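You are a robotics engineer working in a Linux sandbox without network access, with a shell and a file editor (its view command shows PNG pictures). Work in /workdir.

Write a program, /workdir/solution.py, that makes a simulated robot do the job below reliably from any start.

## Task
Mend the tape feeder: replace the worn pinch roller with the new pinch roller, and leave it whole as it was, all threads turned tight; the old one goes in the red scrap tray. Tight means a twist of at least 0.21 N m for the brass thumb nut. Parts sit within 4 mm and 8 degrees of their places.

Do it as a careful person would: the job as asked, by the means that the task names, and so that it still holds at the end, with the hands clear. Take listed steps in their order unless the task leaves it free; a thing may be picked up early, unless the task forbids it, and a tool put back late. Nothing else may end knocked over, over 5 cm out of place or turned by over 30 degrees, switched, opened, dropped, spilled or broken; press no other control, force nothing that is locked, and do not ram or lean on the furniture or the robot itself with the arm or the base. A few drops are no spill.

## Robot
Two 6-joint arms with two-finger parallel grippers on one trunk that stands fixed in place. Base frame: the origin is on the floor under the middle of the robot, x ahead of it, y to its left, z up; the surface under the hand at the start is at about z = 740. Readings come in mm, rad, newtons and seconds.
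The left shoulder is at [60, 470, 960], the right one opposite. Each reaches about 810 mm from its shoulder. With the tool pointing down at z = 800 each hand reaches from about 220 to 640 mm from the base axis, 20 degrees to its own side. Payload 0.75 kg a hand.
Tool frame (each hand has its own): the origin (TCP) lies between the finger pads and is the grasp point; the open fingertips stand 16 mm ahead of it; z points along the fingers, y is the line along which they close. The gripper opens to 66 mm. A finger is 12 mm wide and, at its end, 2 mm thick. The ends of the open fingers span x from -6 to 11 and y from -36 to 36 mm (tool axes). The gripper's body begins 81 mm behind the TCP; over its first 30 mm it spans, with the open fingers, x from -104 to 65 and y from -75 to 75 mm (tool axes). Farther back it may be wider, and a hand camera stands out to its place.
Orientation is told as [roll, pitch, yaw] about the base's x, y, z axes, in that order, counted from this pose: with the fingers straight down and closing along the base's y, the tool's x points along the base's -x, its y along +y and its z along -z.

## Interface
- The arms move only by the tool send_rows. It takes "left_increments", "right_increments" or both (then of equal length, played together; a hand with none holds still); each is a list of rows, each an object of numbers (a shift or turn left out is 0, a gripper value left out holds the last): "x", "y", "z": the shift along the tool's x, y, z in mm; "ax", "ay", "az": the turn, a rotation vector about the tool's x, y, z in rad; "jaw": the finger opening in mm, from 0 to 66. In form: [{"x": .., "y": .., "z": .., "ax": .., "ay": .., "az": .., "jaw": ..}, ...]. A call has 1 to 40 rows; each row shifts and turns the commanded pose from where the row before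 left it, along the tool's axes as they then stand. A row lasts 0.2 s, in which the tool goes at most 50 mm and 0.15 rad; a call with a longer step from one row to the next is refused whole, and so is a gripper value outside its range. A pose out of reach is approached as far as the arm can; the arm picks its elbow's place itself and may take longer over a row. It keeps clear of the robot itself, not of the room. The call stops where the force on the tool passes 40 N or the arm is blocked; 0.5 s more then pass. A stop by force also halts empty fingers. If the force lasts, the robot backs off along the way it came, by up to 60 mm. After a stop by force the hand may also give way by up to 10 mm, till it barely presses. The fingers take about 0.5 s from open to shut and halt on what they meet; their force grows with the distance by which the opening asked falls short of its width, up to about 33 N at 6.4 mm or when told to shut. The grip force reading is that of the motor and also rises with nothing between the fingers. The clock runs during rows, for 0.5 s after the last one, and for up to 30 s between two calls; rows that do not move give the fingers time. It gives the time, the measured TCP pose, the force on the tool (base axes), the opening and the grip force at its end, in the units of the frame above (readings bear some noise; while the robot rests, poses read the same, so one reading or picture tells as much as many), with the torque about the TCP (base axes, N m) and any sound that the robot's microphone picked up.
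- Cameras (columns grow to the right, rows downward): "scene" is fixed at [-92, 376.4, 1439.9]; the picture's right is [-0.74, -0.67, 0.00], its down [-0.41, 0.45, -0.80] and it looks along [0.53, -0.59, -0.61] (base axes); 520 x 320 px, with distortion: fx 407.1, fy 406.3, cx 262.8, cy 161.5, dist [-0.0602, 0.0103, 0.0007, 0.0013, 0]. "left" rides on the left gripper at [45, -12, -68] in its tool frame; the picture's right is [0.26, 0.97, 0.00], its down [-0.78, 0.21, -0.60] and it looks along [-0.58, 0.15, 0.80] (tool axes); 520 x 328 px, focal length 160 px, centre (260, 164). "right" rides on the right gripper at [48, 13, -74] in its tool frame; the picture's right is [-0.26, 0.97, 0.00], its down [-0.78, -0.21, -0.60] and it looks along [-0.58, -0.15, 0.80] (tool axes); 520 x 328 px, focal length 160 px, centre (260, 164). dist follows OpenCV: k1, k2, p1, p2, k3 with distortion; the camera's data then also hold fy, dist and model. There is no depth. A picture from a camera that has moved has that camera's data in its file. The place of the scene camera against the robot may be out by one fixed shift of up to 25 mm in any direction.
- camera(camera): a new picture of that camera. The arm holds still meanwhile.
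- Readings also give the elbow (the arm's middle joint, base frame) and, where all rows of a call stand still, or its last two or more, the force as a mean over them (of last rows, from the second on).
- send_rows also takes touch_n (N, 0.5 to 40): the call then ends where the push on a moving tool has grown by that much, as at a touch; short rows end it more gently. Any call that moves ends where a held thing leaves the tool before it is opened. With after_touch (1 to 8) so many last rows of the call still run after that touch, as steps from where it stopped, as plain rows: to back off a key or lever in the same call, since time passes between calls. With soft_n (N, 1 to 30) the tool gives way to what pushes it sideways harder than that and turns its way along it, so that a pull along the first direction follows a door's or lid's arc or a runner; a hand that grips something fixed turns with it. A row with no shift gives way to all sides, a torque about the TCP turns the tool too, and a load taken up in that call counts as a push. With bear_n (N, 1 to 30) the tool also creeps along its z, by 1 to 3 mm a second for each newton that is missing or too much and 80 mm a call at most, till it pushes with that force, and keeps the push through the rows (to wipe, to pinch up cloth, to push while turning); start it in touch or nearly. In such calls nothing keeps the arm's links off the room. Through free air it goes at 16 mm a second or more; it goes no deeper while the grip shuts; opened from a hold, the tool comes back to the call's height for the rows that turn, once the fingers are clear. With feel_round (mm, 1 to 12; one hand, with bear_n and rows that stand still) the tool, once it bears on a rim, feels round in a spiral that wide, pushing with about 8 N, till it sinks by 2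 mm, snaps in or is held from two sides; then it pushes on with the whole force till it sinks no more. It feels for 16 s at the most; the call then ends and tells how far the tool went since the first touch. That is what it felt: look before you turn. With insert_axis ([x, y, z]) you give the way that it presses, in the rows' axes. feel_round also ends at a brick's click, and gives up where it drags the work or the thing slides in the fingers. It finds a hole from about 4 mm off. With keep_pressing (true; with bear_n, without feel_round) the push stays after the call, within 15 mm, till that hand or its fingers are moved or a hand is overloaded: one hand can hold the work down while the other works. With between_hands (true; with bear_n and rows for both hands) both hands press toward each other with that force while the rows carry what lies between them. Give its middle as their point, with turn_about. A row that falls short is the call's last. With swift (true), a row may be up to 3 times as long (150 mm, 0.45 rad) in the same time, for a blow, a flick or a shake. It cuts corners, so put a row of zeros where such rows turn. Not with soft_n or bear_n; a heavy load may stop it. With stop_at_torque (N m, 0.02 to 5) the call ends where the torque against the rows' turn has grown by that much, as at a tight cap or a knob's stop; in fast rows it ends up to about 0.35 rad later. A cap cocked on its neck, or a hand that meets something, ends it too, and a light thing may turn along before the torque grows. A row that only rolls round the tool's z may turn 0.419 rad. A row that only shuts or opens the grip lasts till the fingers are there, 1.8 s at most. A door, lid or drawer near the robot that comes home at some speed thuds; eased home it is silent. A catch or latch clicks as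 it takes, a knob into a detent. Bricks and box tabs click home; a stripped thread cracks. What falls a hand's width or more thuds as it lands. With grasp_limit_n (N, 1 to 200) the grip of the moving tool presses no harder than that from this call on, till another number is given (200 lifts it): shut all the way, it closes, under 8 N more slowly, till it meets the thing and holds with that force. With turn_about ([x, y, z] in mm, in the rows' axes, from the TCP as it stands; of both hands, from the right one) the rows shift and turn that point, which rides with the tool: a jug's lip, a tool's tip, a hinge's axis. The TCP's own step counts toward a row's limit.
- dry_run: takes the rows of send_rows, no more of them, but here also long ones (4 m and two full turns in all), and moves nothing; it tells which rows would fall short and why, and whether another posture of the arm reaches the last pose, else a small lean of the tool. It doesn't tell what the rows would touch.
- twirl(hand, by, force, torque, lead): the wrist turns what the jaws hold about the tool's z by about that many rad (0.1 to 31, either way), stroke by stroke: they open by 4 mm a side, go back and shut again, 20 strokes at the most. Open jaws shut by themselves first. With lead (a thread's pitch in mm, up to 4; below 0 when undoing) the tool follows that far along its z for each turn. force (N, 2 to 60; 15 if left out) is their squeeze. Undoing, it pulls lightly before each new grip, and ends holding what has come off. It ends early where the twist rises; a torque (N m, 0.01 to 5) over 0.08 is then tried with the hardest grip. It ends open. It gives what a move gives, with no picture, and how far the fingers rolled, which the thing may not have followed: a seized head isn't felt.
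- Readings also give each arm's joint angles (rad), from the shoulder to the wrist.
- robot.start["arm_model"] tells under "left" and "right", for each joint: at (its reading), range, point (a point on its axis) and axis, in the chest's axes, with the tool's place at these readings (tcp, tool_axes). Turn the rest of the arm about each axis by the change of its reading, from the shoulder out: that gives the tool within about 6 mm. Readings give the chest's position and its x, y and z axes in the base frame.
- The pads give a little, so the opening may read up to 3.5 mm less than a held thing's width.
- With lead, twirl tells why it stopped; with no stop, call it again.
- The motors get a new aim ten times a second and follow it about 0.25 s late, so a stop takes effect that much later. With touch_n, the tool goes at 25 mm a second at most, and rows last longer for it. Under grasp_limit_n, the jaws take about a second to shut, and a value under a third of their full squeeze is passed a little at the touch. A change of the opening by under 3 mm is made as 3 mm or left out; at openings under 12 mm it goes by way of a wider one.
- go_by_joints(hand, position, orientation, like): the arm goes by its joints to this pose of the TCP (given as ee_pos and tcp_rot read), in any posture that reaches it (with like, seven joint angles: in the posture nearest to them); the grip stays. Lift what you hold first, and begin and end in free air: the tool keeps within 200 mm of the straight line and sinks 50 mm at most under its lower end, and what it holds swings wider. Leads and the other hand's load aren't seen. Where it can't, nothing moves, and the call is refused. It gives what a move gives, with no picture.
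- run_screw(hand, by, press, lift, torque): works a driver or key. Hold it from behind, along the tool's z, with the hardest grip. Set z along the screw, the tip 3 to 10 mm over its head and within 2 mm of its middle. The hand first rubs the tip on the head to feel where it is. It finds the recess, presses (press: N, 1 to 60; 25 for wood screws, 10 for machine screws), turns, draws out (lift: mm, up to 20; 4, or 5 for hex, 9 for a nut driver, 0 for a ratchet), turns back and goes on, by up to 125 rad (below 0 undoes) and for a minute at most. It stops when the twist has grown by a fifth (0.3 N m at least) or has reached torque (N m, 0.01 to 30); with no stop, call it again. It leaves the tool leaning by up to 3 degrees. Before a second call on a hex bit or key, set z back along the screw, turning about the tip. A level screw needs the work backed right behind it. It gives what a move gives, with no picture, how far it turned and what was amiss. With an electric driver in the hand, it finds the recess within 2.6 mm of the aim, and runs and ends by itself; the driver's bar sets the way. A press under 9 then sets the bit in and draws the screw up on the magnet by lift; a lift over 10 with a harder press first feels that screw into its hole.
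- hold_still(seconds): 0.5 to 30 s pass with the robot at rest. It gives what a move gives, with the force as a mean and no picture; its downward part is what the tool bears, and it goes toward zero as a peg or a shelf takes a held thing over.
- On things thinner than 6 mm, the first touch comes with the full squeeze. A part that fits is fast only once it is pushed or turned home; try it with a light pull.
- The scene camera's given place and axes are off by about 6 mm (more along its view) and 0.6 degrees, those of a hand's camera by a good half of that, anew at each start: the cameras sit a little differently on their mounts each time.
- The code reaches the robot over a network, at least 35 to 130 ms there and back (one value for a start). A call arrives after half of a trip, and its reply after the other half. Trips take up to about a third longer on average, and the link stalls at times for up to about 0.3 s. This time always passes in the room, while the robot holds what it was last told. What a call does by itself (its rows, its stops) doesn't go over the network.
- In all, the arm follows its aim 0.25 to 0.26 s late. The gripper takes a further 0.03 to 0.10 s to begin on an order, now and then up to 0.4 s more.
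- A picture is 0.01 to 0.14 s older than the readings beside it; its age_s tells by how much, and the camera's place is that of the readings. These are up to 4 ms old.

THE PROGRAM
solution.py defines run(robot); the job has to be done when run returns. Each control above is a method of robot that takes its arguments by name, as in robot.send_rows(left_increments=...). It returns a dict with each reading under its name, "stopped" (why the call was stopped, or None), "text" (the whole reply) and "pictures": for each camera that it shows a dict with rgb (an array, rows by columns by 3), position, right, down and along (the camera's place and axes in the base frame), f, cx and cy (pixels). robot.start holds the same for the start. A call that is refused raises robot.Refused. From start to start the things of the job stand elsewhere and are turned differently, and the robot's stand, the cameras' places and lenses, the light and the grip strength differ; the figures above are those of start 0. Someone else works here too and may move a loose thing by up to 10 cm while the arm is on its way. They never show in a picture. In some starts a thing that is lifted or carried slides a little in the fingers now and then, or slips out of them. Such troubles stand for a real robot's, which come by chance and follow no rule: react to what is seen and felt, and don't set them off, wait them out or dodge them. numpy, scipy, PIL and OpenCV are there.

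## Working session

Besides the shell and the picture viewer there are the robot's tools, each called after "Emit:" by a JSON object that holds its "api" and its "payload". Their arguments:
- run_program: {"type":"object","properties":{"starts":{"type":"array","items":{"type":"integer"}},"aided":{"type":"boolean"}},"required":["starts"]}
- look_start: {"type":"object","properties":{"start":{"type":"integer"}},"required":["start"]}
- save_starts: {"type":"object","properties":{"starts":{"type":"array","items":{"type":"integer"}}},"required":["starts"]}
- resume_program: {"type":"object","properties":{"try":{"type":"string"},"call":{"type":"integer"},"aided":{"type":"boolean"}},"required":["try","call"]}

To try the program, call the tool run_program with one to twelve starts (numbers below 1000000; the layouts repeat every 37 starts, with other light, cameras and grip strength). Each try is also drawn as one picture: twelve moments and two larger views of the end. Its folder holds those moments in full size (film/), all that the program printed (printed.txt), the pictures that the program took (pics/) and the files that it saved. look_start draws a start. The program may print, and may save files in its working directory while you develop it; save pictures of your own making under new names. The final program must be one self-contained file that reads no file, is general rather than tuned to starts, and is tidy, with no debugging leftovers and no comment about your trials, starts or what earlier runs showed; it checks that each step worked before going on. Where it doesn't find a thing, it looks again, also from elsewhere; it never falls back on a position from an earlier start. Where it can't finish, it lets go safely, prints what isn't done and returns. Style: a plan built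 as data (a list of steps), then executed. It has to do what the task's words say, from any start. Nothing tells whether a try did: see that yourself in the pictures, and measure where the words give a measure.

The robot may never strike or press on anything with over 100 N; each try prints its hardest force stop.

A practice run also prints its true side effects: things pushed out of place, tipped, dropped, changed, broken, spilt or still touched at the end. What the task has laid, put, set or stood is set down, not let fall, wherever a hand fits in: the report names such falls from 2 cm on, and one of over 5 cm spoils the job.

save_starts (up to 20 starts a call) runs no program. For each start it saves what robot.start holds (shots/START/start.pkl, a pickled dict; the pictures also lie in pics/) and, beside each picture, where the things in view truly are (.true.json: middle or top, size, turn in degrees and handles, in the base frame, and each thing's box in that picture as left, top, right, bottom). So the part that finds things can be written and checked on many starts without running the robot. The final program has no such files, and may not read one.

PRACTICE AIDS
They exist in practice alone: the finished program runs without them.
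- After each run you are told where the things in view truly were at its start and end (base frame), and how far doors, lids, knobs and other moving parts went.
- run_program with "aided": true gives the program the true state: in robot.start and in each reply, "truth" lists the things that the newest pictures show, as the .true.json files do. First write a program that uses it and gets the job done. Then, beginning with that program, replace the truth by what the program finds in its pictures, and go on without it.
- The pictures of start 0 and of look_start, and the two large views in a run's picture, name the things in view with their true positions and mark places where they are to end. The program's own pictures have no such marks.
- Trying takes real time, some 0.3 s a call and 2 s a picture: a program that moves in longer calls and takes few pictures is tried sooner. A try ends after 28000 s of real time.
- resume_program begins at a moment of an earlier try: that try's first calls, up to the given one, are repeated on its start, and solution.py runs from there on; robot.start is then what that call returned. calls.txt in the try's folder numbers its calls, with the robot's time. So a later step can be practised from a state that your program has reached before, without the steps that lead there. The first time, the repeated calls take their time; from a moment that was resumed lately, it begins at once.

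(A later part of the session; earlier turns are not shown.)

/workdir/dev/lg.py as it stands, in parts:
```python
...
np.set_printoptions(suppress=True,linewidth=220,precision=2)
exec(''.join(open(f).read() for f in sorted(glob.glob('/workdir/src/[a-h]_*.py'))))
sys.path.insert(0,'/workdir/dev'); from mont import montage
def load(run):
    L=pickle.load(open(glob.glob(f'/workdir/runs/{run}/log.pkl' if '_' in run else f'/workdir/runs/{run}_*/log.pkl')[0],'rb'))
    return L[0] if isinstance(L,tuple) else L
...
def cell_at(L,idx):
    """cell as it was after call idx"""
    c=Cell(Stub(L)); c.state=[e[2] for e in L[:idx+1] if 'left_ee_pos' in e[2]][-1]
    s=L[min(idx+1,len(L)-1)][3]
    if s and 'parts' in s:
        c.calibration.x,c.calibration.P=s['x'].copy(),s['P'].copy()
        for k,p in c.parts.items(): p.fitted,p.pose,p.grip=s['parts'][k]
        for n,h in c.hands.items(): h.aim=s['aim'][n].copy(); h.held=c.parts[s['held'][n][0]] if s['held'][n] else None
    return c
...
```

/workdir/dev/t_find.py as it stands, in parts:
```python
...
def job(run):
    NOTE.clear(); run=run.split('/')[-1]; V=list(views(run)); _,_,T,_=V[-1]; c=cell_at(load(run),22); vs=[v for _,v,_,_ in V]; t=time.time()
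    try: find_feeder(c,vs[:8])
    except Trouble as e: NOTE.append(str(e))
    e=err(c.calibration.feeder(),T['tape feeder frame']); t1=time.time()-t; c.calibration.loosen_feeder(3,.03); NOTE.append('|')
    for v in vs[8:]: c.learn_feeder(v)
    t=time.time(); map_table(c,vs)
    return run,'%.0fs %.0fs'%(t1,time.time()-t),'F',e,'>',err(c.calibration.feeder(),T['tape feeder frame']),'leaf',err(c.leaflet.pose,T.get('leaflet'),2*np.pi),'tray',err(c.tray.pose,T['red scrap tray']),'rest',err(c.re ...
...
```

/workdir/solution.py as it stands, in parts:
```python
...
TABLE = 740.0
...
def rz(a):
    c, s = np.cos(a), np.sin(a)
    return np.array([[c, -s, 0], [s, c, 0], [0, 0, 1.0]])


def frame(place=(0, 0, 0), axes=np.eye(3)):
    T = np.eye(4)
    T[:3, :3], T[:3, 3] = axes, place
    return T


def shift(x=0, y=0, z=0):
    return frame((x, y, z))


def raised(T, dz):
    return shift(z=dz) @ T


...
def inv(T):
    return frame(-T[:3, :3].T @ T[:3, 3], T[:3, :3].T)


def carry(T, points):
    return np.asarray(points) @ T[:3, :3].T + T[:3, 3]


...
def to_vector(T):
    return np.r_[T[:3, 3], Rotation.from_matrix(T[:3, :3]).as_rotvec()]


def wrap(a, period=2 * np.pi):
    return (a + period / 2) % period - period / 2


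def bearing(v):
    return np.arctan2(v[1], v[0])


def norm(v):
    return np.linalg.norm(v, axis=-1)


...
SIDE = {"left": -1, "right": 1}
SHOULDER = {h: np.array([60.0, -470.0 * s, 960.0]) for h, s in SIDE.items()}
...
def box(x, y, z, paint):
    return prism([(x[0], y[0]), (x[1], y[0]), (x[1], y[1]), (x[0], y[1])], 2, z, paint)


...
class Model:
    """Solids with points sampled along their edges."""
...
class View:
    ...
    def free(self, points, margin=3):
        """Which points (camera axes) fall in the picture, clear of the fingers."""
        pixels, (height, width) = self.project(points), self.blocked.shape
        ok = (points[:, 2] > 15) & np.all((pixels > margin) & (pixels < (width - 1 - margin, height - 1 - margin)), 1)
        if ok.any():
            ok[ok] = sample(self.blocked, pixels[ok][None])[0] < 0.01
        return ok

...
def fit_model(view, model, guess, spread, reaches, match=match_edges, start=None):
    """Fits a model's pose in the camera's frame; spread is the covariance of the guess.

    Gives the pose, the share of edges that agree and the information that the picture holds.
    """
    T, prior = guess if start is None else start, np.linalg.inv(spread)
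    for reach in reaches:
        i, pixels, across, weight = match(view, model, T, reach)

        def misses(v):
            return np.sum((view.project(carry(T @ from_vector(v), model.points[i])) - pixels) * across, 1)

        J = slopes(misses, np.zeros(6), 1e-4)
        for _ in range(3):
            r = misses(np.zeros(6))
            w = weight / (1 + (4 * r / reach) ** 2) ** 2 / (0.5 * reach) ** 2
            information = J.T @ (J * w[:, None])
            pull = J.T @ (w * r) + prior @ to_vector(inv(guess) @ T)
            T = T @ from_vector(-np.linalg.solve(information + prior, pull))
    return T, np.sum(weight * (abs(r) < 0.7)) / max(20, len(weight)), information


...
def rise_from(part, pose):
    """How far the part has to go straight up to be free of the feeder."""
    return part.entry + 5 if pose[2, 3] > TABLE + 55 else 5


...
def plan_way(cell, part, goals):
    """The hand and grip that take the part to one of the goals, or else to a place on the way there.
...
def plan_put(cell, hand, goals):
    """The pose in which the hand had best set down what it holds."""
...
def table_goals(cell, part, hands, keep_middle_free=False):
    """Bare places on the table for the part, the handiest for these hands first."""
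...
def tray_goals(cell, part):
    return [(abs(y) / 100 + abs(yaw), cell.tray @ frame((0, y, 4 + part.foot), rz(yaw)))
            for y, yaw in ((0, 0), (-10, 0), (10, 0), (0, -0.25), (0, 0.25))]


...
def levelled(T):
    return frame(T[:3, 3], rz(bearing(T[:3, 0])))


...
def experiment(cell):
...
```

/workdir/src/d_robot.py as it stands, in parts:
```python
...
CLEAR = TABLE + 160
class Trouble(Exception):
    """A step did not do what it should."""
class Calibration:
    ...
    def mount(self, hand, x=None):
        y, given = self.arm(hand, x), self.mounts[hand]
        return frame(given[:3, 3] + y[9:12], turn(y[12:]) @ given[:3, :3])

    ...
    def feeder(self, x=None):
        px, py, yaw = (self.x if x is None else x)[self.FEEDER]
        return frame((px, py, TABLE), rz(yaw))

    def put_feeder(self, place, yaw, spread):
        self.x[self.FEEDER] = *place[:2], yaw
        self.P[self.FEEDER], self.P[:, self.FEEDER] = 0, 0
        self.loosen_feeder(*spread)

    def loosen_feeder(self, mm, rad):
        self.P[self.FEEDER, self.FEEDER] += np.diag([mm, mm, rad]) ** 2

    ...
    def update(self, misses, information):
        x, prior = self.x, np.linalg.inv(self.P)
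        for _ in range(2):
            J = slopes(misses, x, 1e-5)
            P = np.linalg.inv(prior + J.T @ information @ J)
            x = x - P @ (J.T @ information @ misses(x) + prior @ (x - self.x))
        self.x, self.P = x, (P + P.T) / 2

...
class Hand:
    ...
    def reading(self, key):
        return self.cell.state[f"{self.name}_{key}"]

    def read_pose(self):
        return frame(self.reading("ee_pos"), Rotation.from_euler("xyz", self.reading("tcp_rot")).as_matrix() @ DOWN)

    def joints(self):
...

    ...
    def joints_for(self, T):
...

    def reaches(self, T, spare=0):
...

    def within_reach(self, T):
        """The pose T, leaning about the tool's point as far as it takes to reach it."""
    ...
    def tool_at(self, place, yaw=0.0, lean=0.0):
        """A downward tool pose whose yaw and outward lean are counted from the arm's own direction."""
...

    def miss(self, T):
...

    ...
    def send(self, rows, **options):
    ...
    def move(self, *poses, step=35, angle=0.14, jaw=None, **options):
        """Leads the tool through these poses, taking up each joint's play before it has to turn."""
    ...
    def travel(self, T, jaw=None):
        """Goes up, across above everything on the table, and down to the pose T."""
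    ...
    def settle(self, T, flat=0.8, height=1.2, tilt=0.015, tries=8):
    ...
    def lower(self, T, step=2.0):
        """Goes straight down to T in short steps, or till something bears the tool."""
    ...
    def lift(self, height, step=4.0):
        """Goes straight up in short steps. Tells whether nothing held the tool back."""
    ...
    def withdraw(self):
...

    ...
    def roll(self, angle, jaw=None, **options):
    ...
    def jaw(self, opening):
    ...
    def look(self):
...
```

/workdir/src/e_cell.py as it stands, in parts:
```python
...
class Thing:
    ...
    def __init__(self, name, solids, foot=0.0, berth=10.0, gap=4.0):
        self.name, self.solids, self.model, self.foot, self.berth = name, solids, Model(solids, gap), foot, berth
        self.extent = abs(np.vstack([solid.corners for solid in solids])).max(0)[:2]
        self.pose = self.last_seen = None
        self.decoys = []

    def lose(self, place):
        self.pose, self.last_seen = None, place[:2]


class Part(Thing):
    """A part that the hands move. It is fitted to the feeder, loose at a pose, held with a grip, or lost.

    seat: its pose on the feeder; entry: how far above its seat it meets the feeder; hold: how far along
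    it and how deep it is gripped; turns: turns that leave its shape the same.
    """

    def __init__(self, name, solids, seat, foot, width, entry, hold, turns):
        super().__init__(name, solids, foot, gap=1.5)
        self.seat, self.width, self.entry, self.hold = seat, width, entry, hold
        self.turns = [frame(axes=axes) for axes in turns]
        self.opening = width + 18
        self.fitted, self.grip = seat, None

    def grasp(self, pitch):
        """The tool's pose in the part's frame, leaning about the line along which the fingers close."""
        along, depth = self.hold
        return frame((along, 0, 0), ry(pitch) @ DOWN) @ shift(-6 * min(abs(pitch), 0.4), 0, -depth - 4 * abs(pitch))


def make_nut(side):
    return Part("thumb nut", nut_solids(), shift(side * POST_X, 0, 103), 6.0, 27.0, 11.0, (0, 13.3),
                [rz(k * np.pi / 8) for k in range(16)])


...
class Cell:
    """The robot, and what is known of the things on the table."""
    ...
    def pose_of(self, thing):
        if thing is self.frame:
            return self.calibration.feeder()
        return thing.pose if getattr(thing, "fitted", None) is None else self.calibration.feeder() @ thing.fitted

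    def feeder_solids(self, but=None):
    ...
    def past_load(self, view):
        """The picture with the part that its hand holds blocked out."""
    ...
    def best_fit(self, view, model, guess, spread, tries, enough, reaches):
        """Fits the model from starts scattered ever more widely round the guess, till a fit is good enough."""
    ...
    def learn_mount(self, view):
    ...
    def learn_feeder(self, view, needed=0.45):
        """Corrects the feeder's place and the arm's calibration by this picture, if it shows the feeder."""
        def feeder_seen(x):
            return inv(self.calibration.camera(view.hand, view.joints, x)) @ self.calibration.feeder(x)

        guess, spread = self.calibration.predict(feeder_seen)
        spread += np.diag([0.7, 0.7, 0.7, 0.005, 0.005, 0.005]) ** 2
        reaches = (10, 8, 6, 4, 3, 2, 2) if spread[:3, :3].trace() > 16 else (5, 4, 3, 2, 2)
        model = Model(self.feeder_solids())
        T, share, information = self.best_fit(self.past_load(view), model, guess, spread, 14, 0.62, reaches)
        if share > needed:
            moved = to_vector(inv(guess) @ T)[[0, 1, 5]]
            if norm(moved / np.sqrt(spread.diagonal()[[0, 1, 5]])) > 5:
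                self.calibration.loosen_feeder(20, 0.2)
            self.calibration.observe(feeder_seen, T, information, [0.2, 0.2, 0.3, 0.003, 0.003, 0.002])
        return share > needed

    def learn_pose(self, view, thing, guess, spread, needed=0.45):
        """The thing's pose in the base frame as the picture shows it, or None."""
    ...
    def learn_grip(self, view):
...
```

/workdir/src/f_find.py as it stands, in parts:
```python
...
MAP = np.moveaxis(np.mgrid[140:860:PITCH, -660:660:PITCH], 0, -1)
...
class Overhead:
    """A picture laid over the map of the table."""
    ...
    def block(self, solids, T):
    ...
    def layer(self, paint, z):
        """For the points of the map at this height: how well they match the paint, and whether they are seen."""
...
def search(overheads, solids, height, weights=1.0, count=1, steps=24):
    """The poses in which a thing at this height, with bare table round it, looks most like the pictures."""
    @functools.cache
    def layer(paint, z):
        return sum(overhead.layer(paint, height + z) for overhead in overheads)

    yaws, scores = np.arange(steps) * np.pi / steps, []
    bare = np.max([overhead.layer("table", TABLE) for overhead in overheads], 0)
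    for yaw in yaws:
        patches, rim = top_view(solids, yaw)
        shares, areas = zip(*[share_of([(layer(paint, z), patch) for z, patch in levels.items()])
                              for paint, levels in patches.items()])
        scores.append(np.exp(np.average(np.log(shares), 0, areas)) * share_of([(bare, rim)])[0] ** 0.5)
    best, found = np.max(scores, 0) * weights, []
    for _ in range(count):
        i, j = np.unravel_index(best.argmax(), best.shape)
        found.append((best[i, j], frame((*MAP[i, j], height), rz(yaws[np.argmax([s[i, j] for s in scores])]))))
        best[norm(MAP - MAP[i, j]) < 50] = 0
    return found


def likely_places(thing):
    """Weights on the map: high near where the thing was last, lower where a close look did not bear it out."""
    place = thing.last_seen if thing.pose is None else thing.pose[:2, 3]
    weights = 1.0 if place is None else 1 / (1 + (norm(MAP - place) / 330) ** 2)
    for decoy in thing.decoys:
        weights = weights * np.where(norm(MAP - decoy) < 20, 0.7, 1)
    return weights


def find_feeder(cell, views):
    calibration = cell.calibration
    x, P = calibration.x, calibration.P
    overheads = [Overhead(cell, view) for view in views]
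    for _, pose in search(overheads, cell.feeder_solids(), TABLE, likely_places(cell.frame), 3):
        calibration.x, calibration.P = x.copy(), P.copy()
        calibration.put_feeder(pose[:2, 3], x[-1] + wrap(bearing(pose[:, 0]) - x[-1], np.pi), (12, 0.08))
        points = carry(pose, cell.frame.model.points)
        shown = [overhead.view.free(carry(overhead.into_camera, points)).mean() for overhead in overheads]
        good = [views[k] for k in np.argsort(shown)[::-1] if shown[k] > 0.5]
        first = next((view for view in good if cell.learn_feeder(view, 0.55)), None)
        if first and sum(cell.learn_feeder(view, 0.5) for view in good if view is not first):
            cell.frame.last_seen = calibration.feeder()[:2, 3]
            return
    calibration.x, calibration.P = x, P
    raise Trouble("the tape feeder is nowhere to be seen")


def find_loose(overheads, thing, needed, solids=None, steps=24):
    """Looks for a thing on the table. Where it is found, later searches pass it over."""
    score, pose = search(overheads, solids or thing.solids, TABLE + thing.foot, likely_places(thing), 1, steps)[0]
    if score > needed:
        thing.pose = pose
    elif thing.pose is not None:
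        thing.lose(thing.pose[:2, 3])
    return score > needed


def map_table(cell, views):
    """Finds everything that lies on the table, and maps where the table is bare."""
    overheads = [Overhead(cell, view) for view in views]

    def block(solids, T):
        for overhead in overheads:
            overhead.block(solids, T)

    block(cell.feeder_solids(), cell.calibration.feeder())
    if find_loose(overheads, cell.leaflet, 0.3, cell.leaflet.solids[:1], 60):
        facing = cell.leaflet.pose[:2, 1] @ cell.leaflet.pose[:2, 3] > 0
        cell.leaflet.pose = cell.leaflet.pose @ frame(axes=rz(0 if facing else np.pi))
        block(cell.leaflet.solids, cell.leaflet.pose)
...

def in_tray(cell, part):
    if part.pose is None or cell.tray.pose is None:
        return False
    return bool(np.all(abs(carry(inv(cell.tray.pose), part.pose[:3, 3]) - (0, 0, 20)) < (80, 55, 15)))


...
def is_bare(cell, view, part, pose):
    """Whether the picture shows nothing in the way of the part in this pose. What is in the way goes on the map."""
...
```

```bash
cd /workdir/src && python3 - <<'EOF'
p='f_find.py'; s=open(p).read()
a=s.index('def find_feeder'); b=s.index('def in_tray')
s=s[:a]+'''def find_feeder(cell, views):
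    """Finds the feeder by its colours, and makes sure of it by its edges."""
    overheads, model = [Overhead(cell, view) for view in views], Model(cell.feeder_solids())
    spread = np.diag([10, 10, 5, 0.03, 0.03, 0.06]) ** 2
    for _, pose in search(overheads, model.solids, TABLE, likely_places(cell.frame), 3):
        best = 0.3, None
        for overhead in overheads:
            guess = overhead.into_camera @ pose
            if best[0] < 0.5 < overhead.view.free(carry(guess, model.points)).mean():
                T, share, _ = cell.best_fit(overhead.view, model, guess, spread, 8, 0.5, (10, 8, 6, 4, 3, 2, 2))
                best = max(best, (share, inv(overhead.into_camera) @ T), key=lambda fit: fit[0])
        if best[1] is not None:
            before = bearing(cell.calibration.feeder()[:, 0])
            cell.frame.last_seen = best[1][:2, 3]
            cell.calibration.put_feeder(best[1][:2, 3], before + wrap(bearing(best[1][:, 0]) - before, np.pi))
            return
    raise Trouble("the tape feeder is nowhere to be seen")


def find_leaflet(cell, overheads):
    """The leaflet stands near the feeder and faces the robot; only its front is looked for."""
    leaflet, steps = cell.leaflet, 60
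    backs = np.arange(steps)[:, None, None] * np.pi / steps + np.pi / 2
    weights = (abs(wrap(backs - np.arctan2(MAP[..., 1], MAP[..., 0]), np.pi)) < 0.7) * likely_places(cell.frame, 900)
    score, pose = search(overheads, [box((-210, 210), (-20, 20), (0, 2), "paper")], TABLE, weights, 1, steps)[0]
    pose = pose @ frame(axes=rz(0 if pose[:2, 1] @ pose[:2, 3] > 0 else np.pi))
    leaflet.pose = pose @ shift(y=leaflet.extent[1] - 20) if score > 0.4 else None


def find_loose(overheads, thing, needed):
    score, pose = search(overheads, thing.solids, TABLE + thing.foot, likely_places(thing))[0]
    if score > needed:
        thing.pose = pose
    elif thing.pose is not None:
        thing.lose(thing.pose[:3, 3])


def map_table(cell, views):
    """Finds everything that lies on the table, and maps where the table is bare."""
    overheads = [Overhead(cell, view) for view in views]

    def pass_over(solids, T):
        for overhead in overheads if T is not None else ():
            overhead.block(solids, T)

    pass_over(cell.feeder_solids(), cell.calibration.feeder())
    find_leaflet(cell, overheads)
    pass_over(cell.leaflet.solids, cell.leaflet.pose)
    parts = [part for part in cell.parts.values() if lies_on_table(cell, part)]
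    for thing in (cell.tray, cell.rest, *sorted(parts, key=lambda part: part.pose is None)):
        find_loose(overheads, thing, 0.3)
        pass_over(thing.solids, thing.pose)
    table, seen = np.moveaxis(sum(overhead.layer("table", TABLE) for overhead in overheads), -1, 0)
    cell.bare = table > 0.55 * seen + 0.3


def lies_on_table(cell, part):
    """Whether the table is the place to look for the part."""
    if part.pose is None:
        return part.fitted is None and part.grip is None
    return part.pose[2, 3] < TABLE + part.foot + 8 and not in_tray(cell, part)


'''+s[b:]
s=s.replace('''    best, found = np.max(scores, 0) * weights, []
    for _ in range(count):
        i, j = np.unravel_index(best.argmax(), best.shape)
        found.append((best[i, j], frame((*MAP[i, j], height), rz(yaws[np.argmax([s[i, j] for s in scores])]))))
        best[norm(MAP - MAP[i, j]) < 50] = 0
''','''    scores, found = np.array(scores) * weights, []
    for _ in range(count):
        k, i, j = np.unravel_index(scores.argmax(), scores.shape)
        found.append((scores[k, i, j], frame((*MAP[i, j], height), rz(yaws[k]))))
        scores[:, norm(MAP - MAP[i, j]) < 80] = 0
''')
s=s.replace("def likely_places(thing):","def likely_places(thing, reach=330):").replace("/ 330) ** 2)","/ reach) ** 2)")
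open(p,'w').write(s)

p='d_robot.py'; s=open(p).read()
s=s.replace('''    def put_feeder(self, place, yaw, spread):
        self.x[self.FEEDER] = *place[:2], yaw
        self.P[self.FEEDER], self.P[:, self.FEEDER] = 0, 0
        self.loosen_feeder(*spread)
''','''    def put_feeder(self, place, yaw):
        self.x[self.FEEDER] = *place[:2], yaw
        self.P[self.FEEDER], self.P[:, self.FEEDER] = 0, 0
        self.loosen_feeder(8, 0.03)
''')
open(p,'w').write(s)

p='e_cell.py'; s=open(p).read()
s=s.replace('''        self.pose = self.last_seen = None
        self.decoys = []

    def lose(self, place):
        self.pose, self.last_seen = None, place[:2]
''','''        self.pose = self.fitted = self.grip = self.last_seen = None
        self.decoys = []

    def lose(self, place):
        self.pose = self.fitted = self.grip = None
        self.last_seen = place[:2]
''')
s=s.replace('''    seat: its pose on the feeder; entry: how far above its seat it meets the feeder; hold: how far along
    it and how deep it is gripped; turns: turns that leave its shape the same.
    """

    def __init__(self, name, solids, seat, foot, width, entry, hold, turns):
        super().__init__(name, solids, foot, gap=1.5)
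        self.seat, self.width, self.entry, self.hold = seat, width, entry, hold
        self.turns = [frame(axes=axes) for axes in turns]
        self.opening = width + 18
        self.fitted, self.grip = seat, None
''','''    seat: its pose on the feeder; entry: how far above its seat it meets the feeder; hold: how far along
    it and how deep it is gripped; turns: turns that leave its shape the same; thread: how far it is screwed down.
    """

    def __init__(self, name, solids, seat, foot, width, entry, hold, turns, thread=0.0):
        super().__init__(name, solids, foot, gap=1.5)
        self.seat, self.width, self.entry, self.hold, self.thread = seat, width, entry, hold, thread
        self.turns = [frame(axes=axes) for axes in turns]
        self.opening = width + 18
        self.fitted = seat
''')
s=s.replace('''[rz(k * np.pi / 8) for k in range(16)])''','''[rz(k * np.pi / 8) for k in range(16)], thread=6.0)''')
s=s.replace('''thing.pose if getattr(thing, "fitted", None) is None''','''thing.pose if thing.fitted is None''')
s=s.replace("model, guess, spread, 14, 0.62, reaches)","model, guess, spread, 20, 0.6, reaches)")
open(p,'w').write(s)
EOF
cat > h_steps.py <<'EOF'
# ---------------------------------------------------------------- handling

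def rest_pose(hand):
    return hand.tool_at(np.array([300, -420 * SIDE[hand.name], TABLE + 320]))


def make_way(cell, working=None):
    for hand in cell.hands.values():
        if hand is not working and norm(hand.miss(rest_pose(hand))[:3]) > 40:
            hand.travel(rest_pose(hand))


def nearest_hand(cell, pose):
    return min(cell.hands.values(), key=lambda hand: norm(pose[:3, 3] - SHOULDER[hand.name]))


def watch_feeder(cell, view):
    cell.calibration.loosen_feeder(1.0, 0.01)
    if not cell.learn_feeder(view):
        raise Trouble("the feeder is not where it was")


def look_at(cell, hand, thing, spread, needed=0.45):
    """Looks at the thing again from where the hand is."""
    view = hand.look()
    if thing.fitted is not None:
        return watch_feeder(cell, view)
    seen = cell.learn_pose(cell.past_load(view), thing, thing.pose, [spread, spread, 1.5, 0.01, 0.01, spread / 50], needed)
    if seen is None:
        thing.decoys.append(thing.pose[:2, 3])
        thing.lose(thing.pose[:3, 3])
        raise Trouble(f"the {thing.name} is not where it was")
    thing.pose = levelled(seen)


def note_on_feeder(cell, part, seen):
    """Notes a part that is seen on the feeder as fitted if it lies in its place, and else as loose."""
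    ends = np.array([(-part.extent[0], 0, 0), (part.extent[0], 0, 0)])
    local = inv(cell.calibration.feeder() @ part.seat) @ seen
    off = carry(local, ends) - ends * np.sign(local[0, 0])
    if norm(local[:2, 3]) < 4 and abs(off[:, 1]).max() < 4 and off[:, 2].max() < part.thread + 2:
        part.pose, part.fitted = None, raised(part.seat, np.clip(local[2, 3], 0, part.thread))
    else:
        part.pose, part.fitted = levelled(seen), None


def check_fitted(cell, hand, part):
    """Sees to it that the part lies in its place on the feeder."""
    view = hand.look()
    watch_feeder(cell, view)
    seen = cell.learn_pose(view, part, cell.pose_of(part), [1, 1, 2, 0.02, 0.02, 0.02], 0.4)
    if seen is None:
        part.lose(cell.pose_of(part)[:3, 3])
    else:
        note_on_feeder(cell, part, seen)
    if part.fitted is None:
        raise Trouble(f"the {part.name} is not in its place")


def grips(hand, part):
    return abs(hand.reading("opening") - part.width) < 4


def check_hold(hand):
    if not grips(hand, hand.held):
        raise Trouble(f"the {hand.held.name} is not in the fingers")


def lift_out(cell, hand, part, grip):
    """Lifts the part that the fingers have shut on, and looks how it sits in them."""
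    if not grips(hand, part):
        raise Trouble(f"the fingers missed the {part.name}")
    pose, fitted = cell.pose_of(part), part.fitted
    hand.held, part.grip, part.pose, part.fitted = part, grip, None, None
    if not hand.lift(rise_from(part, pose) + 2):
        hand.lower(pose @ inv(grip))
        hand.held, part.grip, part.pose, part.fitted = None, None, pose if fitted is None else None, fitted
        raise Trouble(f"the {part.name} does not come free")
    check_hold(hand)
    cell.learn_grip(hand.look())


def pick(cell, hand, part, T):
    grasp = inv(cell.pose_of(part)) @ T
    hand.travel(hand.within_reach(raised(T, 60)), jaw=part.opening)
    look_at(cell, hand, part, 5)
    hand.move(hand.within_reach(raised(cell.pose_of(part) @ grasp, 28)))
    look_at(cell, hand, part, 2)
    T = cell.pose_of(part) @ grasp
    hand.settle(raised(T, 5), flat=1.5, height=2)
    hand.settle(T, flat=1.2)
    grip = inv(hand.pose()) @ cell.pose_of(part)
    grip[1, 3] = 0
    hand.jaw(0)
    lift_out(cell, hand, part, max((grip @ S for S in part.turns), key=lambda G: G[1, 1]))


def let_go(hand):
    part = hand.held
    hand.held = part.grip = None
    hand.jaw(part.opening)
    hand.withdraw()


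def hover(cell, hand, goal):
    hand.travel(hand.within_reach(raised(goal @ inv(hand.held.grip), CLEAR - 10 - goal[2, 3])))
    check_hold(hand)


def set_down(cell, hand, goal):
    part = hand.held
    hand.move(hand.within_reach(raised(goal, 45) @ inv(part.grip)))
    check_hold(hand)
    cell.learn_grip(hand.look())
    T = goal @ inv(part.grip)
    hand.move(hand.within_reach(raised(T, 20)), hand.within_reach(raised(T, 6)), step=12)
    hand.lower(raised(T, -8))
    part.pose = levelled(hand.pose() @ part.grip)
    let_go(hand)
    look_at(cell, hand, part, 3)


def put_on_table(cell, hand, goals=None):
    part = hand.held
    for _ in range(4):
        goal = plan_put(cell, hand, goals or table_goals(cell, part, [hand.name], keep_middle_free=True))
        hover(cell, hand, goal)
        if is_bare(cell, hand.look(), part, goal):
            return set_down(cell, hand, goal)
        goals = None
    raise Trouble(f"there is no bare place for the {part.name}")


def put_in_tray(cell, hand):
    part = hand.held
    hover(cell, hand, plan_put(cell, hand, tray_goals(cell, part)))
    look_at(cell, hand, cell.tray, 6, 0.3)
    set_down(cell, hand, plan_put(cell, hand, tray_goals(cell, part)))
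    if not in_tray(cell, part):
        raise Trouble(f"the {part.name} is not in the tray")


def insert(cell, hand):
    """Lowers the held part into its place on the feeder; a nut, onto the start of its thread."""
    part = hand.held
    seat = inv(cell.calibration.feeder()) @ plan_put(cell, hand, [(0, cell.calibration.feeder() @ part.seat)])

    def above(height, dx=0.0, dy=0.0):
        return cell.calibration.feeder() @ shift(dx, dy, height) @ seat @ inv(part.grip)

    def look_again():
        check_hold(hand)
        view = hand.look()
        cell.learn_grip(view)
        watch_feeder(cell, view)

    hand.travel(hand.within_reach(above(part.entry + 35)))
    look_again()
    for dx, dy in ((0, 0), (0, 0), (1, 0), (-1, 0), (0, 1), (0, -1)):
        hand.settle(hand.within_reach(above(part.entry + 7)), flat=1.0, height=2)
        look_again()
        hand.settle(above(part.entry + 2.5, dx, dy), flat=0.35, height=1.2, tilt=0.008)
        hand.lower(above(part.thread - 3, dx, dy))
        if hand.miss(above(part.thread))[2] < 2:
            part.fitted = raised(part.seat, part.thread)
            let_go(hand)
            return check_fitted(cell, hand, part)
        hand.move(raised(hand.pose(), 4), step=4)
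    raise Trouble(f"the {part.name} does not go into its place")


def bring(cell, part, goals):
    """Picks the part up so that it can be put at one of the goals, and gives the hand that holds it.

    Where that takes a change of grip or hand, it is made on the table.
    """
    for _ in range(3):
        if cell.pose_of(part) is None:
            raise Trouble(f"the {part.name} is nowhere to be seen")
        hand, T, leg = plan_way(cell, part, goals)
        make_way(cell, hand)
        pick(cell, hand, part, T)
        if leg is goals:
            return hand
        put_on_table(cell, hand, leg)
    raise Trouble(f"the {part.name} cannot be brought to its place")


# ----------------------------------------------------------------- threads

LEAD = 1.0
TWIST, TWIST_PER_RAD = 0.42, 1.6


class Strokes:
    """Turns a nut by rolling the wrist or, where the tool has to lean far, by swinging it about the stud."""

    def __init__(self, cell, nut):
        self.cell, self.nut, self.hand = cell, nut, nearest_hand(cell, cell.pose_of(nut))
        self.offset, top = 0.0, nut.entry + 3 - self.height()
        for self.lean in (0, 0.03, 0.06):
            if self.hand.reaches(raised(self.pose(0), top)):
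                self.offset = -SIDE[self.hand.name] * self.hand.joints_for(self.pose(0))[5]
                self.sweep = 2.87
                return
        for self.lean in (0.36, 0.48, 0.6):
            for self.sweep in (1.0, 0.9, 0.8, 0.7, 0.6):
                if all(self.hand.reaches(raised(self.pose(a), dz)) for a in (-self.sweep, self.sweep) for dz in (0, top)):
                    return
        raise Trouble("a thumb nut is out of reach")

    def height(self):
        return self.nut.fitted[2, 3] - self.nut.seat[2, 3]

    def pose(self, roll):
        """The tool's pose on the nut; a growing roll tightens."""
        middle = self.cell.pose_of(self.nut)[:3, 3]
        if self.lean < 0.1:
            return self.hand.tool_at(middle, -roll - self.offset, self.lean) @ shift(z=-self.nut.hold[1])
        return frame(middle, rz(bearing(middle - SHOULDER[self.hand.name]) - roll)) @ self.nut.grasp(-self.lean)

    def approach(self, roll):
        hand = self.hand
        make_way(self.cell, hand)
        hand.travel(hand.within_reach(raised(self.pose(0), 50)), jaw=self.nut.opening)
        watch_feeder(self.cell, hand.look())
        hand.move(hand.within_reach(raised(self.pose(roll), 20)))
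        self.check()

    def check(self):
        """Looks at the nut. The turns that were counted stand unless the picture speaks clearly against them."""
        counted, height = self.nut.fitted, self.height()
        check_fitted(self.cell, self.hand, self.nut)
        if abs(self.height() - height) < 0.8 * LEAD:
            self.nut.fitted = counted

    def swing(self, start, end, jaw=None, **options):
        if self.lean < 0.1:
            return self.hand.roll(end - start, jaw=jaw, **options)
        if jaw is not None:
            self.hand.jaw(jaw)
        self.hand.move(*map(self.pose, np.linspace(start, end, int(abs(end - start) / 0.13) + 2)[1:]), **options)

    def turn(self, start, end, **options):
        """Turns the nut with the fingers shut on it."""
        self.swing(start, end, **options)
        if not grips(self.hand, self.nut):
            raise Trouble("the fingers missed a thumb nut")
        height = self.height() - LEAD * (end - start) / (2 * np.pi)
        self.nut.fitted = raised(self.nut.seat, np.clip(height, 0, self.nut.thread))
        return height

    def twist(self):
        """The torque with which the nut resists tightening."""
        return -self.hand.read_pose()[:3, 2] @ self.hand.reading("ft_torque") / np.cos(self.lean)

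    def tighten(self, roll):
        """Turns on from this roll in short steps. Tells whether the twist was reached within the stroke."""
        while roll < self.sweep:
            step = np.clip((TWIST - self.twist()) / TWIST_PER_RAD, 0.025, 0.15)
            self.turn(roll, roll + step)
            roll += step
            if self.twist() > TWIST:
                self.hand.send([{"az": 0.0}] * 3)
                if self.twist() > TWIST - 0.02:
                    return True
        return False


def unscrew(cell, nut):
    """Undoes the nut and lifts it off its stud. Gives the hand that holds it."""
    strokes = Strokes(cell, nut)
    hand, sweep, spare = strokes.hand, strokes.sweep, 0.0
    strokes.approach(sweep)
    for _ in range(int(2 * nut.thread * np.pi / sweep)):
        hand.settle(strokes.pose(sweep), height=1.5)
        spare += max(0, strokes.turn(sweep, -sweep, jaw=0) - nut.thread)
        if spare > 0.3 * LEAD:
            lift_out(cell, hand, nut, inv(hand.pose()) @ cell.pose_of(nut))
            return hand
        strokes.swing(-sweep, sweep, jaw=40)
        strokes.check()
    raise Trouble("a thumb nut does not come undone")


def screw_down(cell, nut):
    """Runs the nut down in long strokes, and tightens it in short steps by the twist that is felt."""
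    strokes = Strokes(cell, nut)
    hand, sweep = strokes.hand, strokes.sweep
    strokes.approach(-sweep)
    for _ in range(int(2 * nut.thread * np.pi / sweep)):
        hand.settle(raised(strokes.pose(-sweep), -0.5), height=1.2)
        fast = np.clip((strokes.height() / LEAD - 0.8) * 2 * np.pi, 0, 2 * sweep) - sweep
        strokes.turn(-sweep, fast, jaw=0, stop_at_torque=0.35)
        if strokes.tighten(fast):
            hand.jaw(nut.opening)
            hand.withdraw()
            check_fitted(cell, hand, nut)
            if strokes.height() > 1.2:
                raise Trouble("a thumb nut binds above its seat")
            nut.fitted = nut.seat
            return
        strokes.swing(sweep, -sweep, jaw=40)
        strokes.check()
    raise Trouble("a thumb nut does not get tight")


EOF
cat > i_plan.py <<'EOF'
# ---------------------------------------------------------------- surveying

# x, y to the hand's own side, lean, and yaw away from the robot's middle.
LOOKOUTS = ((300, 420, 0.1, 0), (400, 430, -0.2, 0), (400, 220, 0.15, 0.4), (330, 200, -0.2, 0), (300, 200, -0.1, 0.8))
# Distance back from the feeder, height, lean and yaw.
CLOSE_LOOKS = ((30, 175, 0, 0), (20, 175, 0, 1.4), (20, 175, 0, -1.4), (60, 160, 0.4, 0), (90, 210, -0.1, 0))


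def look_around(cell):
    """Pictures of the whole table from high above it, from other places each time."""
    views, scatter = [], min(cell.surveys, 2)
    cell.surveys += 1
    for hand in cell.hands.values():
        make_way(cell, hand)
        for lookout in LOOKOUTS:
            x, y, lean, yaw = lookout + scatter * cell.random.uniform(-1, 1, 4) * (20, 25, 0.05, 0.3)
            place = np.array([x, -y * SIDE[hand.name], TABLE + 330])
            hand.travel(hand.within_reach(hand.tool_at(place, -yaw * SIDE[hand.name], lean)), jaw=66)
            views.append(hand.look())
            if hand.name not in cell.calibrated:
                cell.learn_mount(views[-1])
    return views


def close_looks(cell, hand):
    make_way(cell, hand)
    for back, height, lean, yaw in CLOSE_LOOKS:
        way = (cell.calibration.feeder()[:3, 3] - SHOULDER[hand.name])[:2]
        place = SHOULDER[hand.name][:2] + way * min(1 - back / norm(way), 560 / norm(way))
        hand.travel(hand.within_reach(hand.tool_at(np.r_[place, TABLE + height], yaw, lean)))
        yield hand.look()


def calibrate(cell, hand):
    """Looks at the feeder in several postures, to learn where the hand and its camera truly are."""
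    views, seen = [], []
    for view in close_looks(cell, hand):
        cell.learn_mount(view)
        views.append(view)
        seen.append(cell.learn_feeder(view))
    if sum(was_seen or cell.learn_feeder(view) for view, was_seen in zip(views, seen)) < 3:
        raise Trouble("the feeder is not where it was")
    cell.calibrated.add(hand.name)
    return views


def seek_on_feeder(cell, part):
    """Looks whether a lost part lies on the feeder, in its place or near it."""
    for view in close_looks(cell, nearest_hand(cell, cell.calibration.feeder() @ part.seat)):
        cell.calibration.loosen_feeder(1.0, 0.01)
        for height in (part.thread / 2, part.entry - 3) if cell.learn_feeder(view) else ():
            guess = cell.calibration.feeder() @ raised(part.seat, height)
            seen = cell.learn_pose(view, part, guess, [3, 3, 3, 0.04, 0.04, 0.04], 0.6)
            if seen is not None:
                return note_on_feeder(cell, part, seen)


def survey(cell):
    """Finds out where everything is."""
    views = look_around(cell)
    find_feeder(cell, views)
    for hand in cell.hands.values():
        if hand.name not in cell.calibrated:
            views += calibrate(cell, hand)
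    for part in cell.parts.values():
        lost = cell.pose_of(part) is None and part.grip is None and part.last_seen is not None
        if lost and norm(part.last_seen - cell.calibration.feeder()[:2, 3]) < 130:
            seek_on_feeder(cell, part)
    map_table(cell, views)


def free_hands(cell):
    """Sets down what the hands hold, lets go of what they only touch, and takes them out of the way."""
    for hand in sorted(cell.hands.values(), key=lambda hand: hand.pose()[2, 3]):
        if hand.held and not grips(hand, hand.held):
            hand.held.lose(hand.pose()[:3, 3])
            hand.held = None
        if hand.held:
            put_on_table(cell, hand)
        elif hand.reading("grasp_force") > 5:
            hand.jaw(min(hand.reading("opening") + 16, 66))
    make_way(cell)


# --------------------------------------------------------------------- job

def take_stock(cell):
    for thing in (cell.tray, cell.parts["new roller"]):
        if thing.pose is None:
            raise Trouble(f"the {thing.name} is nowhere to be seen")


def take_off(cell, part):
    if part.fitted is not None and part.thread:
        put_on_table(cell, unscrew(cell, part))
    elif not lies_on_table(cell, part) and not in_tray(cell, part):
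        goals = table_goals(cell, part, [nearest_hand(cell, cell.pose_of(part)).name], keep_middle_free=True)
        put_on_table(cell, bring(cell, part, goals), goals)


def scrap(cell, part):
    take_stock(cell)
    if not in_tray(cell, part):
        put_in_tray(cell, bring(cell, part, tray_goals(cell, part)))


def fit(cell, part):
    if part.fitted is None:
        insert(cell, bring(cell, part, [(0, cell.calibration.feeder() @ part.seat)]))


def fasten(cell, nut):
    fit(cell, nut)
    screw_down(cell, nut)


PLAN = [
    ("look over the table", survey),
    ("find the scrap tray and the new roller", take_stock),
    ("take off the first thumb nut", take_off, "first nut"),
    ("take off the second thumb nut", take_off, "second nut"),
    ("take off the pressure bridge", take_off, "bridge"),
    ("put the worn roller in the scrap tray", scrap, "worn roller"),
    ("lay the new roller in the feeder", fit, "new roller"),
    ("put the pressure bridge back", fit, "bridge"),
    ("screw the first thumb nut tight", fasten, "first nut"),
    ("screw the second thumb nut tight", fasten, "second nut"),
    ("take the hands away", make_way),
]
TRIES = 6


def carry_out(cell, task, step, *names):
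    """Does one step of the plan. After any trouble it frees the hands, looks at everything anew and tries again."""
    for attempt in range(TRIES):
        try:
            if attempt:
                free_hands(cell)
                survey(cell)
            step(cell, *[cell.parts[name] for name in names])
            return True
        except Trouble as trouble:
            print(f"Trying to {task}: {trouble}.")
    return False


def run(robot):
    cell = Cell(robot)
    for k, step in enumerate(PLAN):
        if not carry_out(cell, *step):
            carry_out(cell, "let go", free_hands)
            print("Not done: " + "; ".join(task for task, *_ in PLAN[k:]) + ".")
            return
    print("The feeder is mended.")
EOF
cat > z_dev.py <<'EOF'


# ---- dev
import pickle, time, functools, zlib
RESUME=None; LOG=[]; OUT=open('out.txt','w'); VERB=True
_print=print
def print(*a):
    _print(*a,file=OUT,flush=True)
    if str(a[0]).startswith(('Trying','Not done','The feeder')): _print(*a)
np.set_printoptions(suppress=True,linewidth=250,precision=2)
def things(c): return {**c.parts,'tray':c.tray,'rest':c.rest,'leaflet':c.leaflet,'frame':c.frame}
def snapshot(c,full=False):
    return dict(x=c.calibration.x.copy(),P=c.calibration.P.astype(float if full else np.float32),aim={n:h.aim.copy() for n,h in c.hands.items()},play={n:h.extra_play.copy() for n,h in c.hands.items()},adrift={n:h.adrift for n,h in c.hands.items()},
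        held={n:[k for k,p in c.parts.items() if p is h.held] for n,h in c.hands.items()},things={k:copy.deepcopy((p.fitted,p.pose,p.grip,p.last_seen,p.decoys)) for k,p in things(c).items()},calibrated=set(c.calibrated),surveys=c.surveys,
        bare=c.bare.copy() if full and c.bare is not None else None)
def restore(c,s):
    c.calibration.x,c.calibration.P=s['x'].copy(),s['P'].astype(float); c.calibrated=set(s['calibrated']); c.bare=s['bare']; c.surveys=s['surveys']
    for k,p in things(c).items(): p.fitted,p.pose,p.grip,p.last_seen,p.decoys=copy.deepcopy(s['things'][k])
    for n,h in c.hands.items(): h.aim=s['aim'][n].copy(); h.adrift=s['adrift'][n]; h.extra_play=s['play'][n].copy(); h.held=c.parts[s['held'][n][0]] if s['held'][n] else None
MARKS={}
class Proxy:
    def __init__(s,robot):
        s.robot=robot; s.start=robot.start; s.Refused=robot.Refused; s.npic=0; s.cell=None
        if RESUME:
            old,marks=pickle.load(open('/workdir/runs/%s/log.pkl'%RESUME[0],'rb')); n,s.snap=marks[RESUME[1]]
            LOG.extend(old[:n+1]); s.start=old[0][2]; s.npic=sum(e[0]=='camera' for e in LOG); MARKS.update({k:v for k,v in marks.items() if v[0]<=n})
        else: LOG.append(('start',{},s.start,None))
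    def __getattr__(s,name):
        def f(**k):
            snap=snapshot(s.cell) if s.cell else None
            r=getattr(s.robot,name)(**k); LOG.append((name,k,r,snap))
            if name=='camera': print('  [pic %d call %d %s]'%(s.npic,len(LOG)-1,k['camera'])); s.npic+=1
            else:
                t=[l for l in r['text'].split('\n') if l and not l.startswith(('t:','left_','right_','chest','left joints','right joints')) and 'stops so far' not in l]
                if r.get('stopped') or name!='send_rows' or t: print('  [call %d %s]'%(len(LOG)-1,name),r.get('stopped'),t)
            return r
        return f
def mark(cell,name): MARKS[name]=(len(LOG)-1,snapshot(cell,True)); print('==== MARK',name,'call',len(LOG)-1,'t',cell.state['t'])
def show(tag,h,T=None):
    m=h.miss(T) if T is not None else np.zeros(6); F=inv(h.cell.calibration.feeder())@h.pose()
    print(tag,h.name[0],'t',h.cell.state['t'],'inF',F[:3,3].round(1),'miss',m[:3].round(1),np.degrees(m[3:]).round(1),'lag',((h.aim-h.joints())*1000).round().astype(int),'q6 %.2f'%h.joints()[5],'F',h.reading('wrist_force'),h.reading('ft_torque'),'jaw',h.reading('opening'),h.reading('grasp_force'))
def truth(name):
    for e in LOG[::-1]:
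        t=[t for t in e[2].get('truth') or [] if t['name']==name and 'centre' in t]
        if t: return t
    return []
def tpose(t,z=None): return frame([*t['centre'][:2],t['centre'][2] if z is None else z],rz(np.radians(t['yaw'])))
def parts(keys=('nut','bridge','pinch')):
    tr=LOG[-1][2].get('truth')
    if not tr or not truth('tape feeder frame'): return
    f=truth('tape feeder frame')[0]; F=tpose(f,TABLE)
    print('     truth',f['centre'],f['yaw'],[(t['name'][:9],(carry(inv(F),t['centre'])).round(1).tolist(),t['yaw'],t['tilt']) for t in tr if 'centre' in t and t['name']!='thumb nut' and any(k in t['name'] for k in keys)])
def wrapm(cls,name,after):
    f=getattr(cls,name)
    def g(self,*a,**k):
        r=f(self,*a,**k); after(self,r,*a,**k); return r
    setattr(cls,name,g)
def wrapf(name,after,before=None):
    f=globals()[name]
    def g(*a,**k):
        if before: before(*a,**k)
        r=f(*a,**k); after and after(r,*a,**k); return r
    globals()[name]=g
def _bf(self,r,view,model,guess,spread,*a,**k):
    v=to_vector(inv(guess)@r[0]); print('     fit',len(model.solids),'share %.2f'%r[1],v[:3].round(1),np.degrees(v[3:]).round(1))
def brief(T): return None if T is None else (*T[:3,3].round().astype(int).tolist(),round(np.degrees(bearing(T[:,0]))))
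wrapm(Cell,'best_fit',_bf)
wrapm(Cell,'learn_mount',lambda s,r,v: print('     mount',r,s.calibration.mount(v.hand)[:3,3].round(1)))
wrapm(Cell,'learn_grip',lambda s,r,v: print('     grip',r,s.hands[v.hand].held.grip[:3,3].round(1),'z axis',s.hands[v.hand].held.grip[:3,2].round(3)))
wrapm(Hand,'look',lambda s,r: parts())
wrapm(Hand,'settle',lambda s,r,T,**k: show('  settle',s,T))
wrapm(Hand,'lower',lambda s,r,T,*a,**k: show('  lower',s,T))
wrapm(Hand,'lift',lambda s,r,*a,**k: show('  lift %s'%r,s))
wrapm(Hand,'travel',lambda s,r,T,**k: show('  travel',s,T))
wrapm(Hand,'move',lambda s,r,*T,**k: k.get('step')==3 and show('      step',s,T[-1]))
wrapm(Strokes,'turn',lambda s,r,a,b,**k: show('  turn %.2f>%.2f h %.2f twist %.2f'%(a,b,r,s.twist()),s.hand))
wrapm(Strokes,'approach',lambda s,r,a: print('  strokes lean',s.lean,'sweep',s.sweep))
wrapm(Strokes,'tighten',lambda s,r,a: r and print('  TIGHT %.2f lean %.2f'%(s.twist(),s.lean)))
wrapf('search',lambda r,o,solids,*a,**k: print('     search',solids[0].paint,[('%.2f'%s,brief(T)) for s,T in r]))
wrapf('map_table',lambda r,c,v: print('  MAP',{k:brief(c.pose_of(t)) for k,t in things(c).items()}))
wrapf('note_on_feeder',lambda r,c,p,seen: print('     seen',p.name,(inv(c.calibration.feeder()@p.seat)@seen)[:3,3].round(1),p.fitted is not None))
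wrapf('is_bare',lambda r,c,v,p,T: print('     bare',r,brief(T)))
wrapf('plan_way',lambda r,c,p,g: print('  WAY',p.name,r[0].name,'lean %.0f'%np.degrees(np.arccos(min(1,-r[1][2,2]))),'direct' if r[2] is g else brief(r[2][0][1])))
_n=[0]
def _fh(c): _n[0]=len(LOG); mark(c,'%d recover %d'%(STEP[0],len(LOG)-1))
wrapf('free_hands',None,_fh)
STEP=[0]
def run(robot):
    p=Proxy(robot); cell=Cell(p); p.cell=cell; first=0
    if RESUME:
        restore(cell,p.snap); cell.state=[e[2] for e in LOG if 'left_ee_pos' in e[2]][-1]; print('resumed',cell.state['t'],robot.start.get('t')); first=int(RESUME[1].split()[0])
    try:
        if 'experiment' in globals(): return experiment(cell)
        if RESUME and 'recover' in RESUME[1]:
            STEP[0]=first; carry_out(cell,'recover',lambda c:(free_hands(c),survey(c)))
        for k,step in list(enumerate(PLAN))[first:]:
            STEP[0]=k; mark(cell,'%d'%k); print('  STEP',step[0])
            if not carry_out(cell,*step):
                carry_out(cell,'let go',free_hands); print('Not done: from',step[0]); return
        print('The feeder is mended.')
    except Exception:
        import traceback; print(traceback.format_exc()); _print(traceback.format_exc()[-220:])
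    finally: pickle.dump((LOG,MARKS),open('log.pkl','wb'))
EOF
cat > mk <<'EOF'
#!/bin/bash
cd /workdir/src; cat [a-i]_*.py z_dev.py $1 > ../solution.py; python3 -c "import ast;ast.parse(open('/workdir/solution.py').read())"
EOF
rm x[1-7].py; ./mk; cd ../dev; python3 - <<'EOF'
s=open('lg.py').read()
s=s.replace("[a-h]_*.py","[a-i]_*.py")
s=s.replace("""    if s and 'parts' in s:""","""    if s and 'things' in s:
        c.calibration.x,c.calibration.P=s['x'].copy(),s['P'].astype(float)
        for k,p in {**c.parts,'tray':c.tray,'rest':c.rest,'leaflet':c.leaflet,'frame':c.frame}.items(): p.fitted,p.pose,p.grip,p.last_seen,p.decoys=copy.deepcopy(s['things'][k])
        for n,h in c.hands.items(): h.aim=s['aim'][n].copy(); h.held=c.parts[s['held'][n][0]] if s['held'][n] else None
    if s and 'parts' in s:""")
open('lg.py','w').write(s)
s=open('t_find.py').read()
s=s.replace("c.calibration.loosen_feeder(3,.03); ","").replace("c=cell_at(load(run),22);","c=cell_at(load(run),22); c.calibration.x[-3:]=0;")
open('t_find.py','w').write(s)
EOF
time OMP_NUM_THREADS=1 python3 t_find.py
```

```text
015_start37 6s 6s F 19 2 >  3 0 leaf  8 1 tray  8 1 rest  5 0 roller  8 10 
     S0.47 0.28 0.43 0.43 0.56 | 0.59 0.72 0.75 0.73 0.73 0.58 0.66 0.68 0.72 0.76 S0.64 S0.82 S0.90 S0.64
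015_start38 8s 4s F 18 1 >  6 0 leaf 10 0 tray  4 0 rest  5 0 roller  7 8 
     S0.46 0.33 0.48 0.40 0.50 | 0.47 0.55 0.70 0.59 0.49 0.64 0.76 0.71 0.66 0.75 S0.68 S0.75 S0.80 S0.63
015_start39 4s 6s F 29 5 >  1 0 leaf 11 1 tray  1 0 rest  1 0 roller  3 1 
     S0.31 0.30 0.60 | 0.47 0.57 0.60 0.70 0.60 0.61 0.72 0.74 0.73 0.79 S0.63 S0.70 S0.75 S0.55
015_start40 5s 5s F  4 5 >  2 1 leaf  7 0 tray  1 0 rest  5 0 roller  5 3 
     S0.39 0.44 0.44 0.18 0.39 0.59 | 0.51 0.56 0.67 0.60 0.61 0.63 0.70 0.80 0.66 0.79 S0.69 S0.81 S0.84 S0.69
015_start41 6s 6s F 23 1 >  3 0 leaf  9 2 tray  5 0 rest  2 0 roller  7 0 
     S0.43 0.36 0.32 | 0.51 0.68 0.64 0.74 0.70 0.53 0.65 0.69 0.79 0.64 S0.70 S0.74 S0.81 S0.52
015_start42 5s 8s F 16 1 >  8 0 leaf  3 0 tray 11 0 rest  9 0 roller  2 0 
     S0.39 0.44 0.70 | 0.53 0.66 0.68 0.79 0.67 0.52 0.61 0.65 0.70 0.61 S0.68 S0.71 S0.87 S0.68
015_start43 7s 5s F 17 1 >  3 0 leaf 102 1 tray  4 0 rest  5 0 roller  6 5 
     S0.50 0.39 0.35 0.40 0.43 | 0.41 0.24 0.23 0.22 0.53 0.54 0.60 0.77 0.71 0.55 S0.54 S0.75 S0.85 S0.65
015_start44 6s 6s F 24 2 >  2 1 leaf  5 0 tray  8 0 rest  2 0 roller  1 10 
     S0.44 0.27 0.50 | 0.40 0.44 0.43 0.54 0.51 0.66 0.80 0.74 0.66 0.75 S0.68 S0.76 S0.88 S0.64
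015_start45 5s 5s F 37 3 >  8 1 leaf 10 1 tray  6 0 rest  2 0 roller  6 1 
     S0.40 0.26 0.26 0.30 | 0.20 0.16 0.17 0.23 0.16 0.64 0.79 0.71 0.70 0.71 S0.71 S0.75 S0.80 S0.51
015_start46 5s 6s F  7 1 >  1 0 leaf  4 1 tray  5 0 rest  2 0 roller  5 5 
     S0.40 0.19 0.49 0.69 | 0.60 0.68 0.78 0.79 0.70 0.63 0.79 0.71 0.69 0.78 S0.66 S0.78 S0.85 S0.61
015_start47 6s 5s F 11 2 >  4 0 leaf  7 0 tray  6 0 rest  6 0 roller  4 5 
     S0.41 0.41 0.14 0.28 | 0.65 0.72 0.79 0.73 0.67 0.49 0.56 0.53 0.49 0.53 S0.70 S0.76 S0.72 S0.70
015_start56 2s 5s F 17 1 >  7 0 leaf  6 0 tray 16 0 rest  5 0 roller  4 2 
     S0.45 0.66 | 0.56 0.70 0.76 0.76 0.72 0.51 0.59 0.66 0.68 0.54 S0.65 S0.73 S0.53 S0.71
real	2m13.224s
user	4m18.079s
sys	0m1.842s
```

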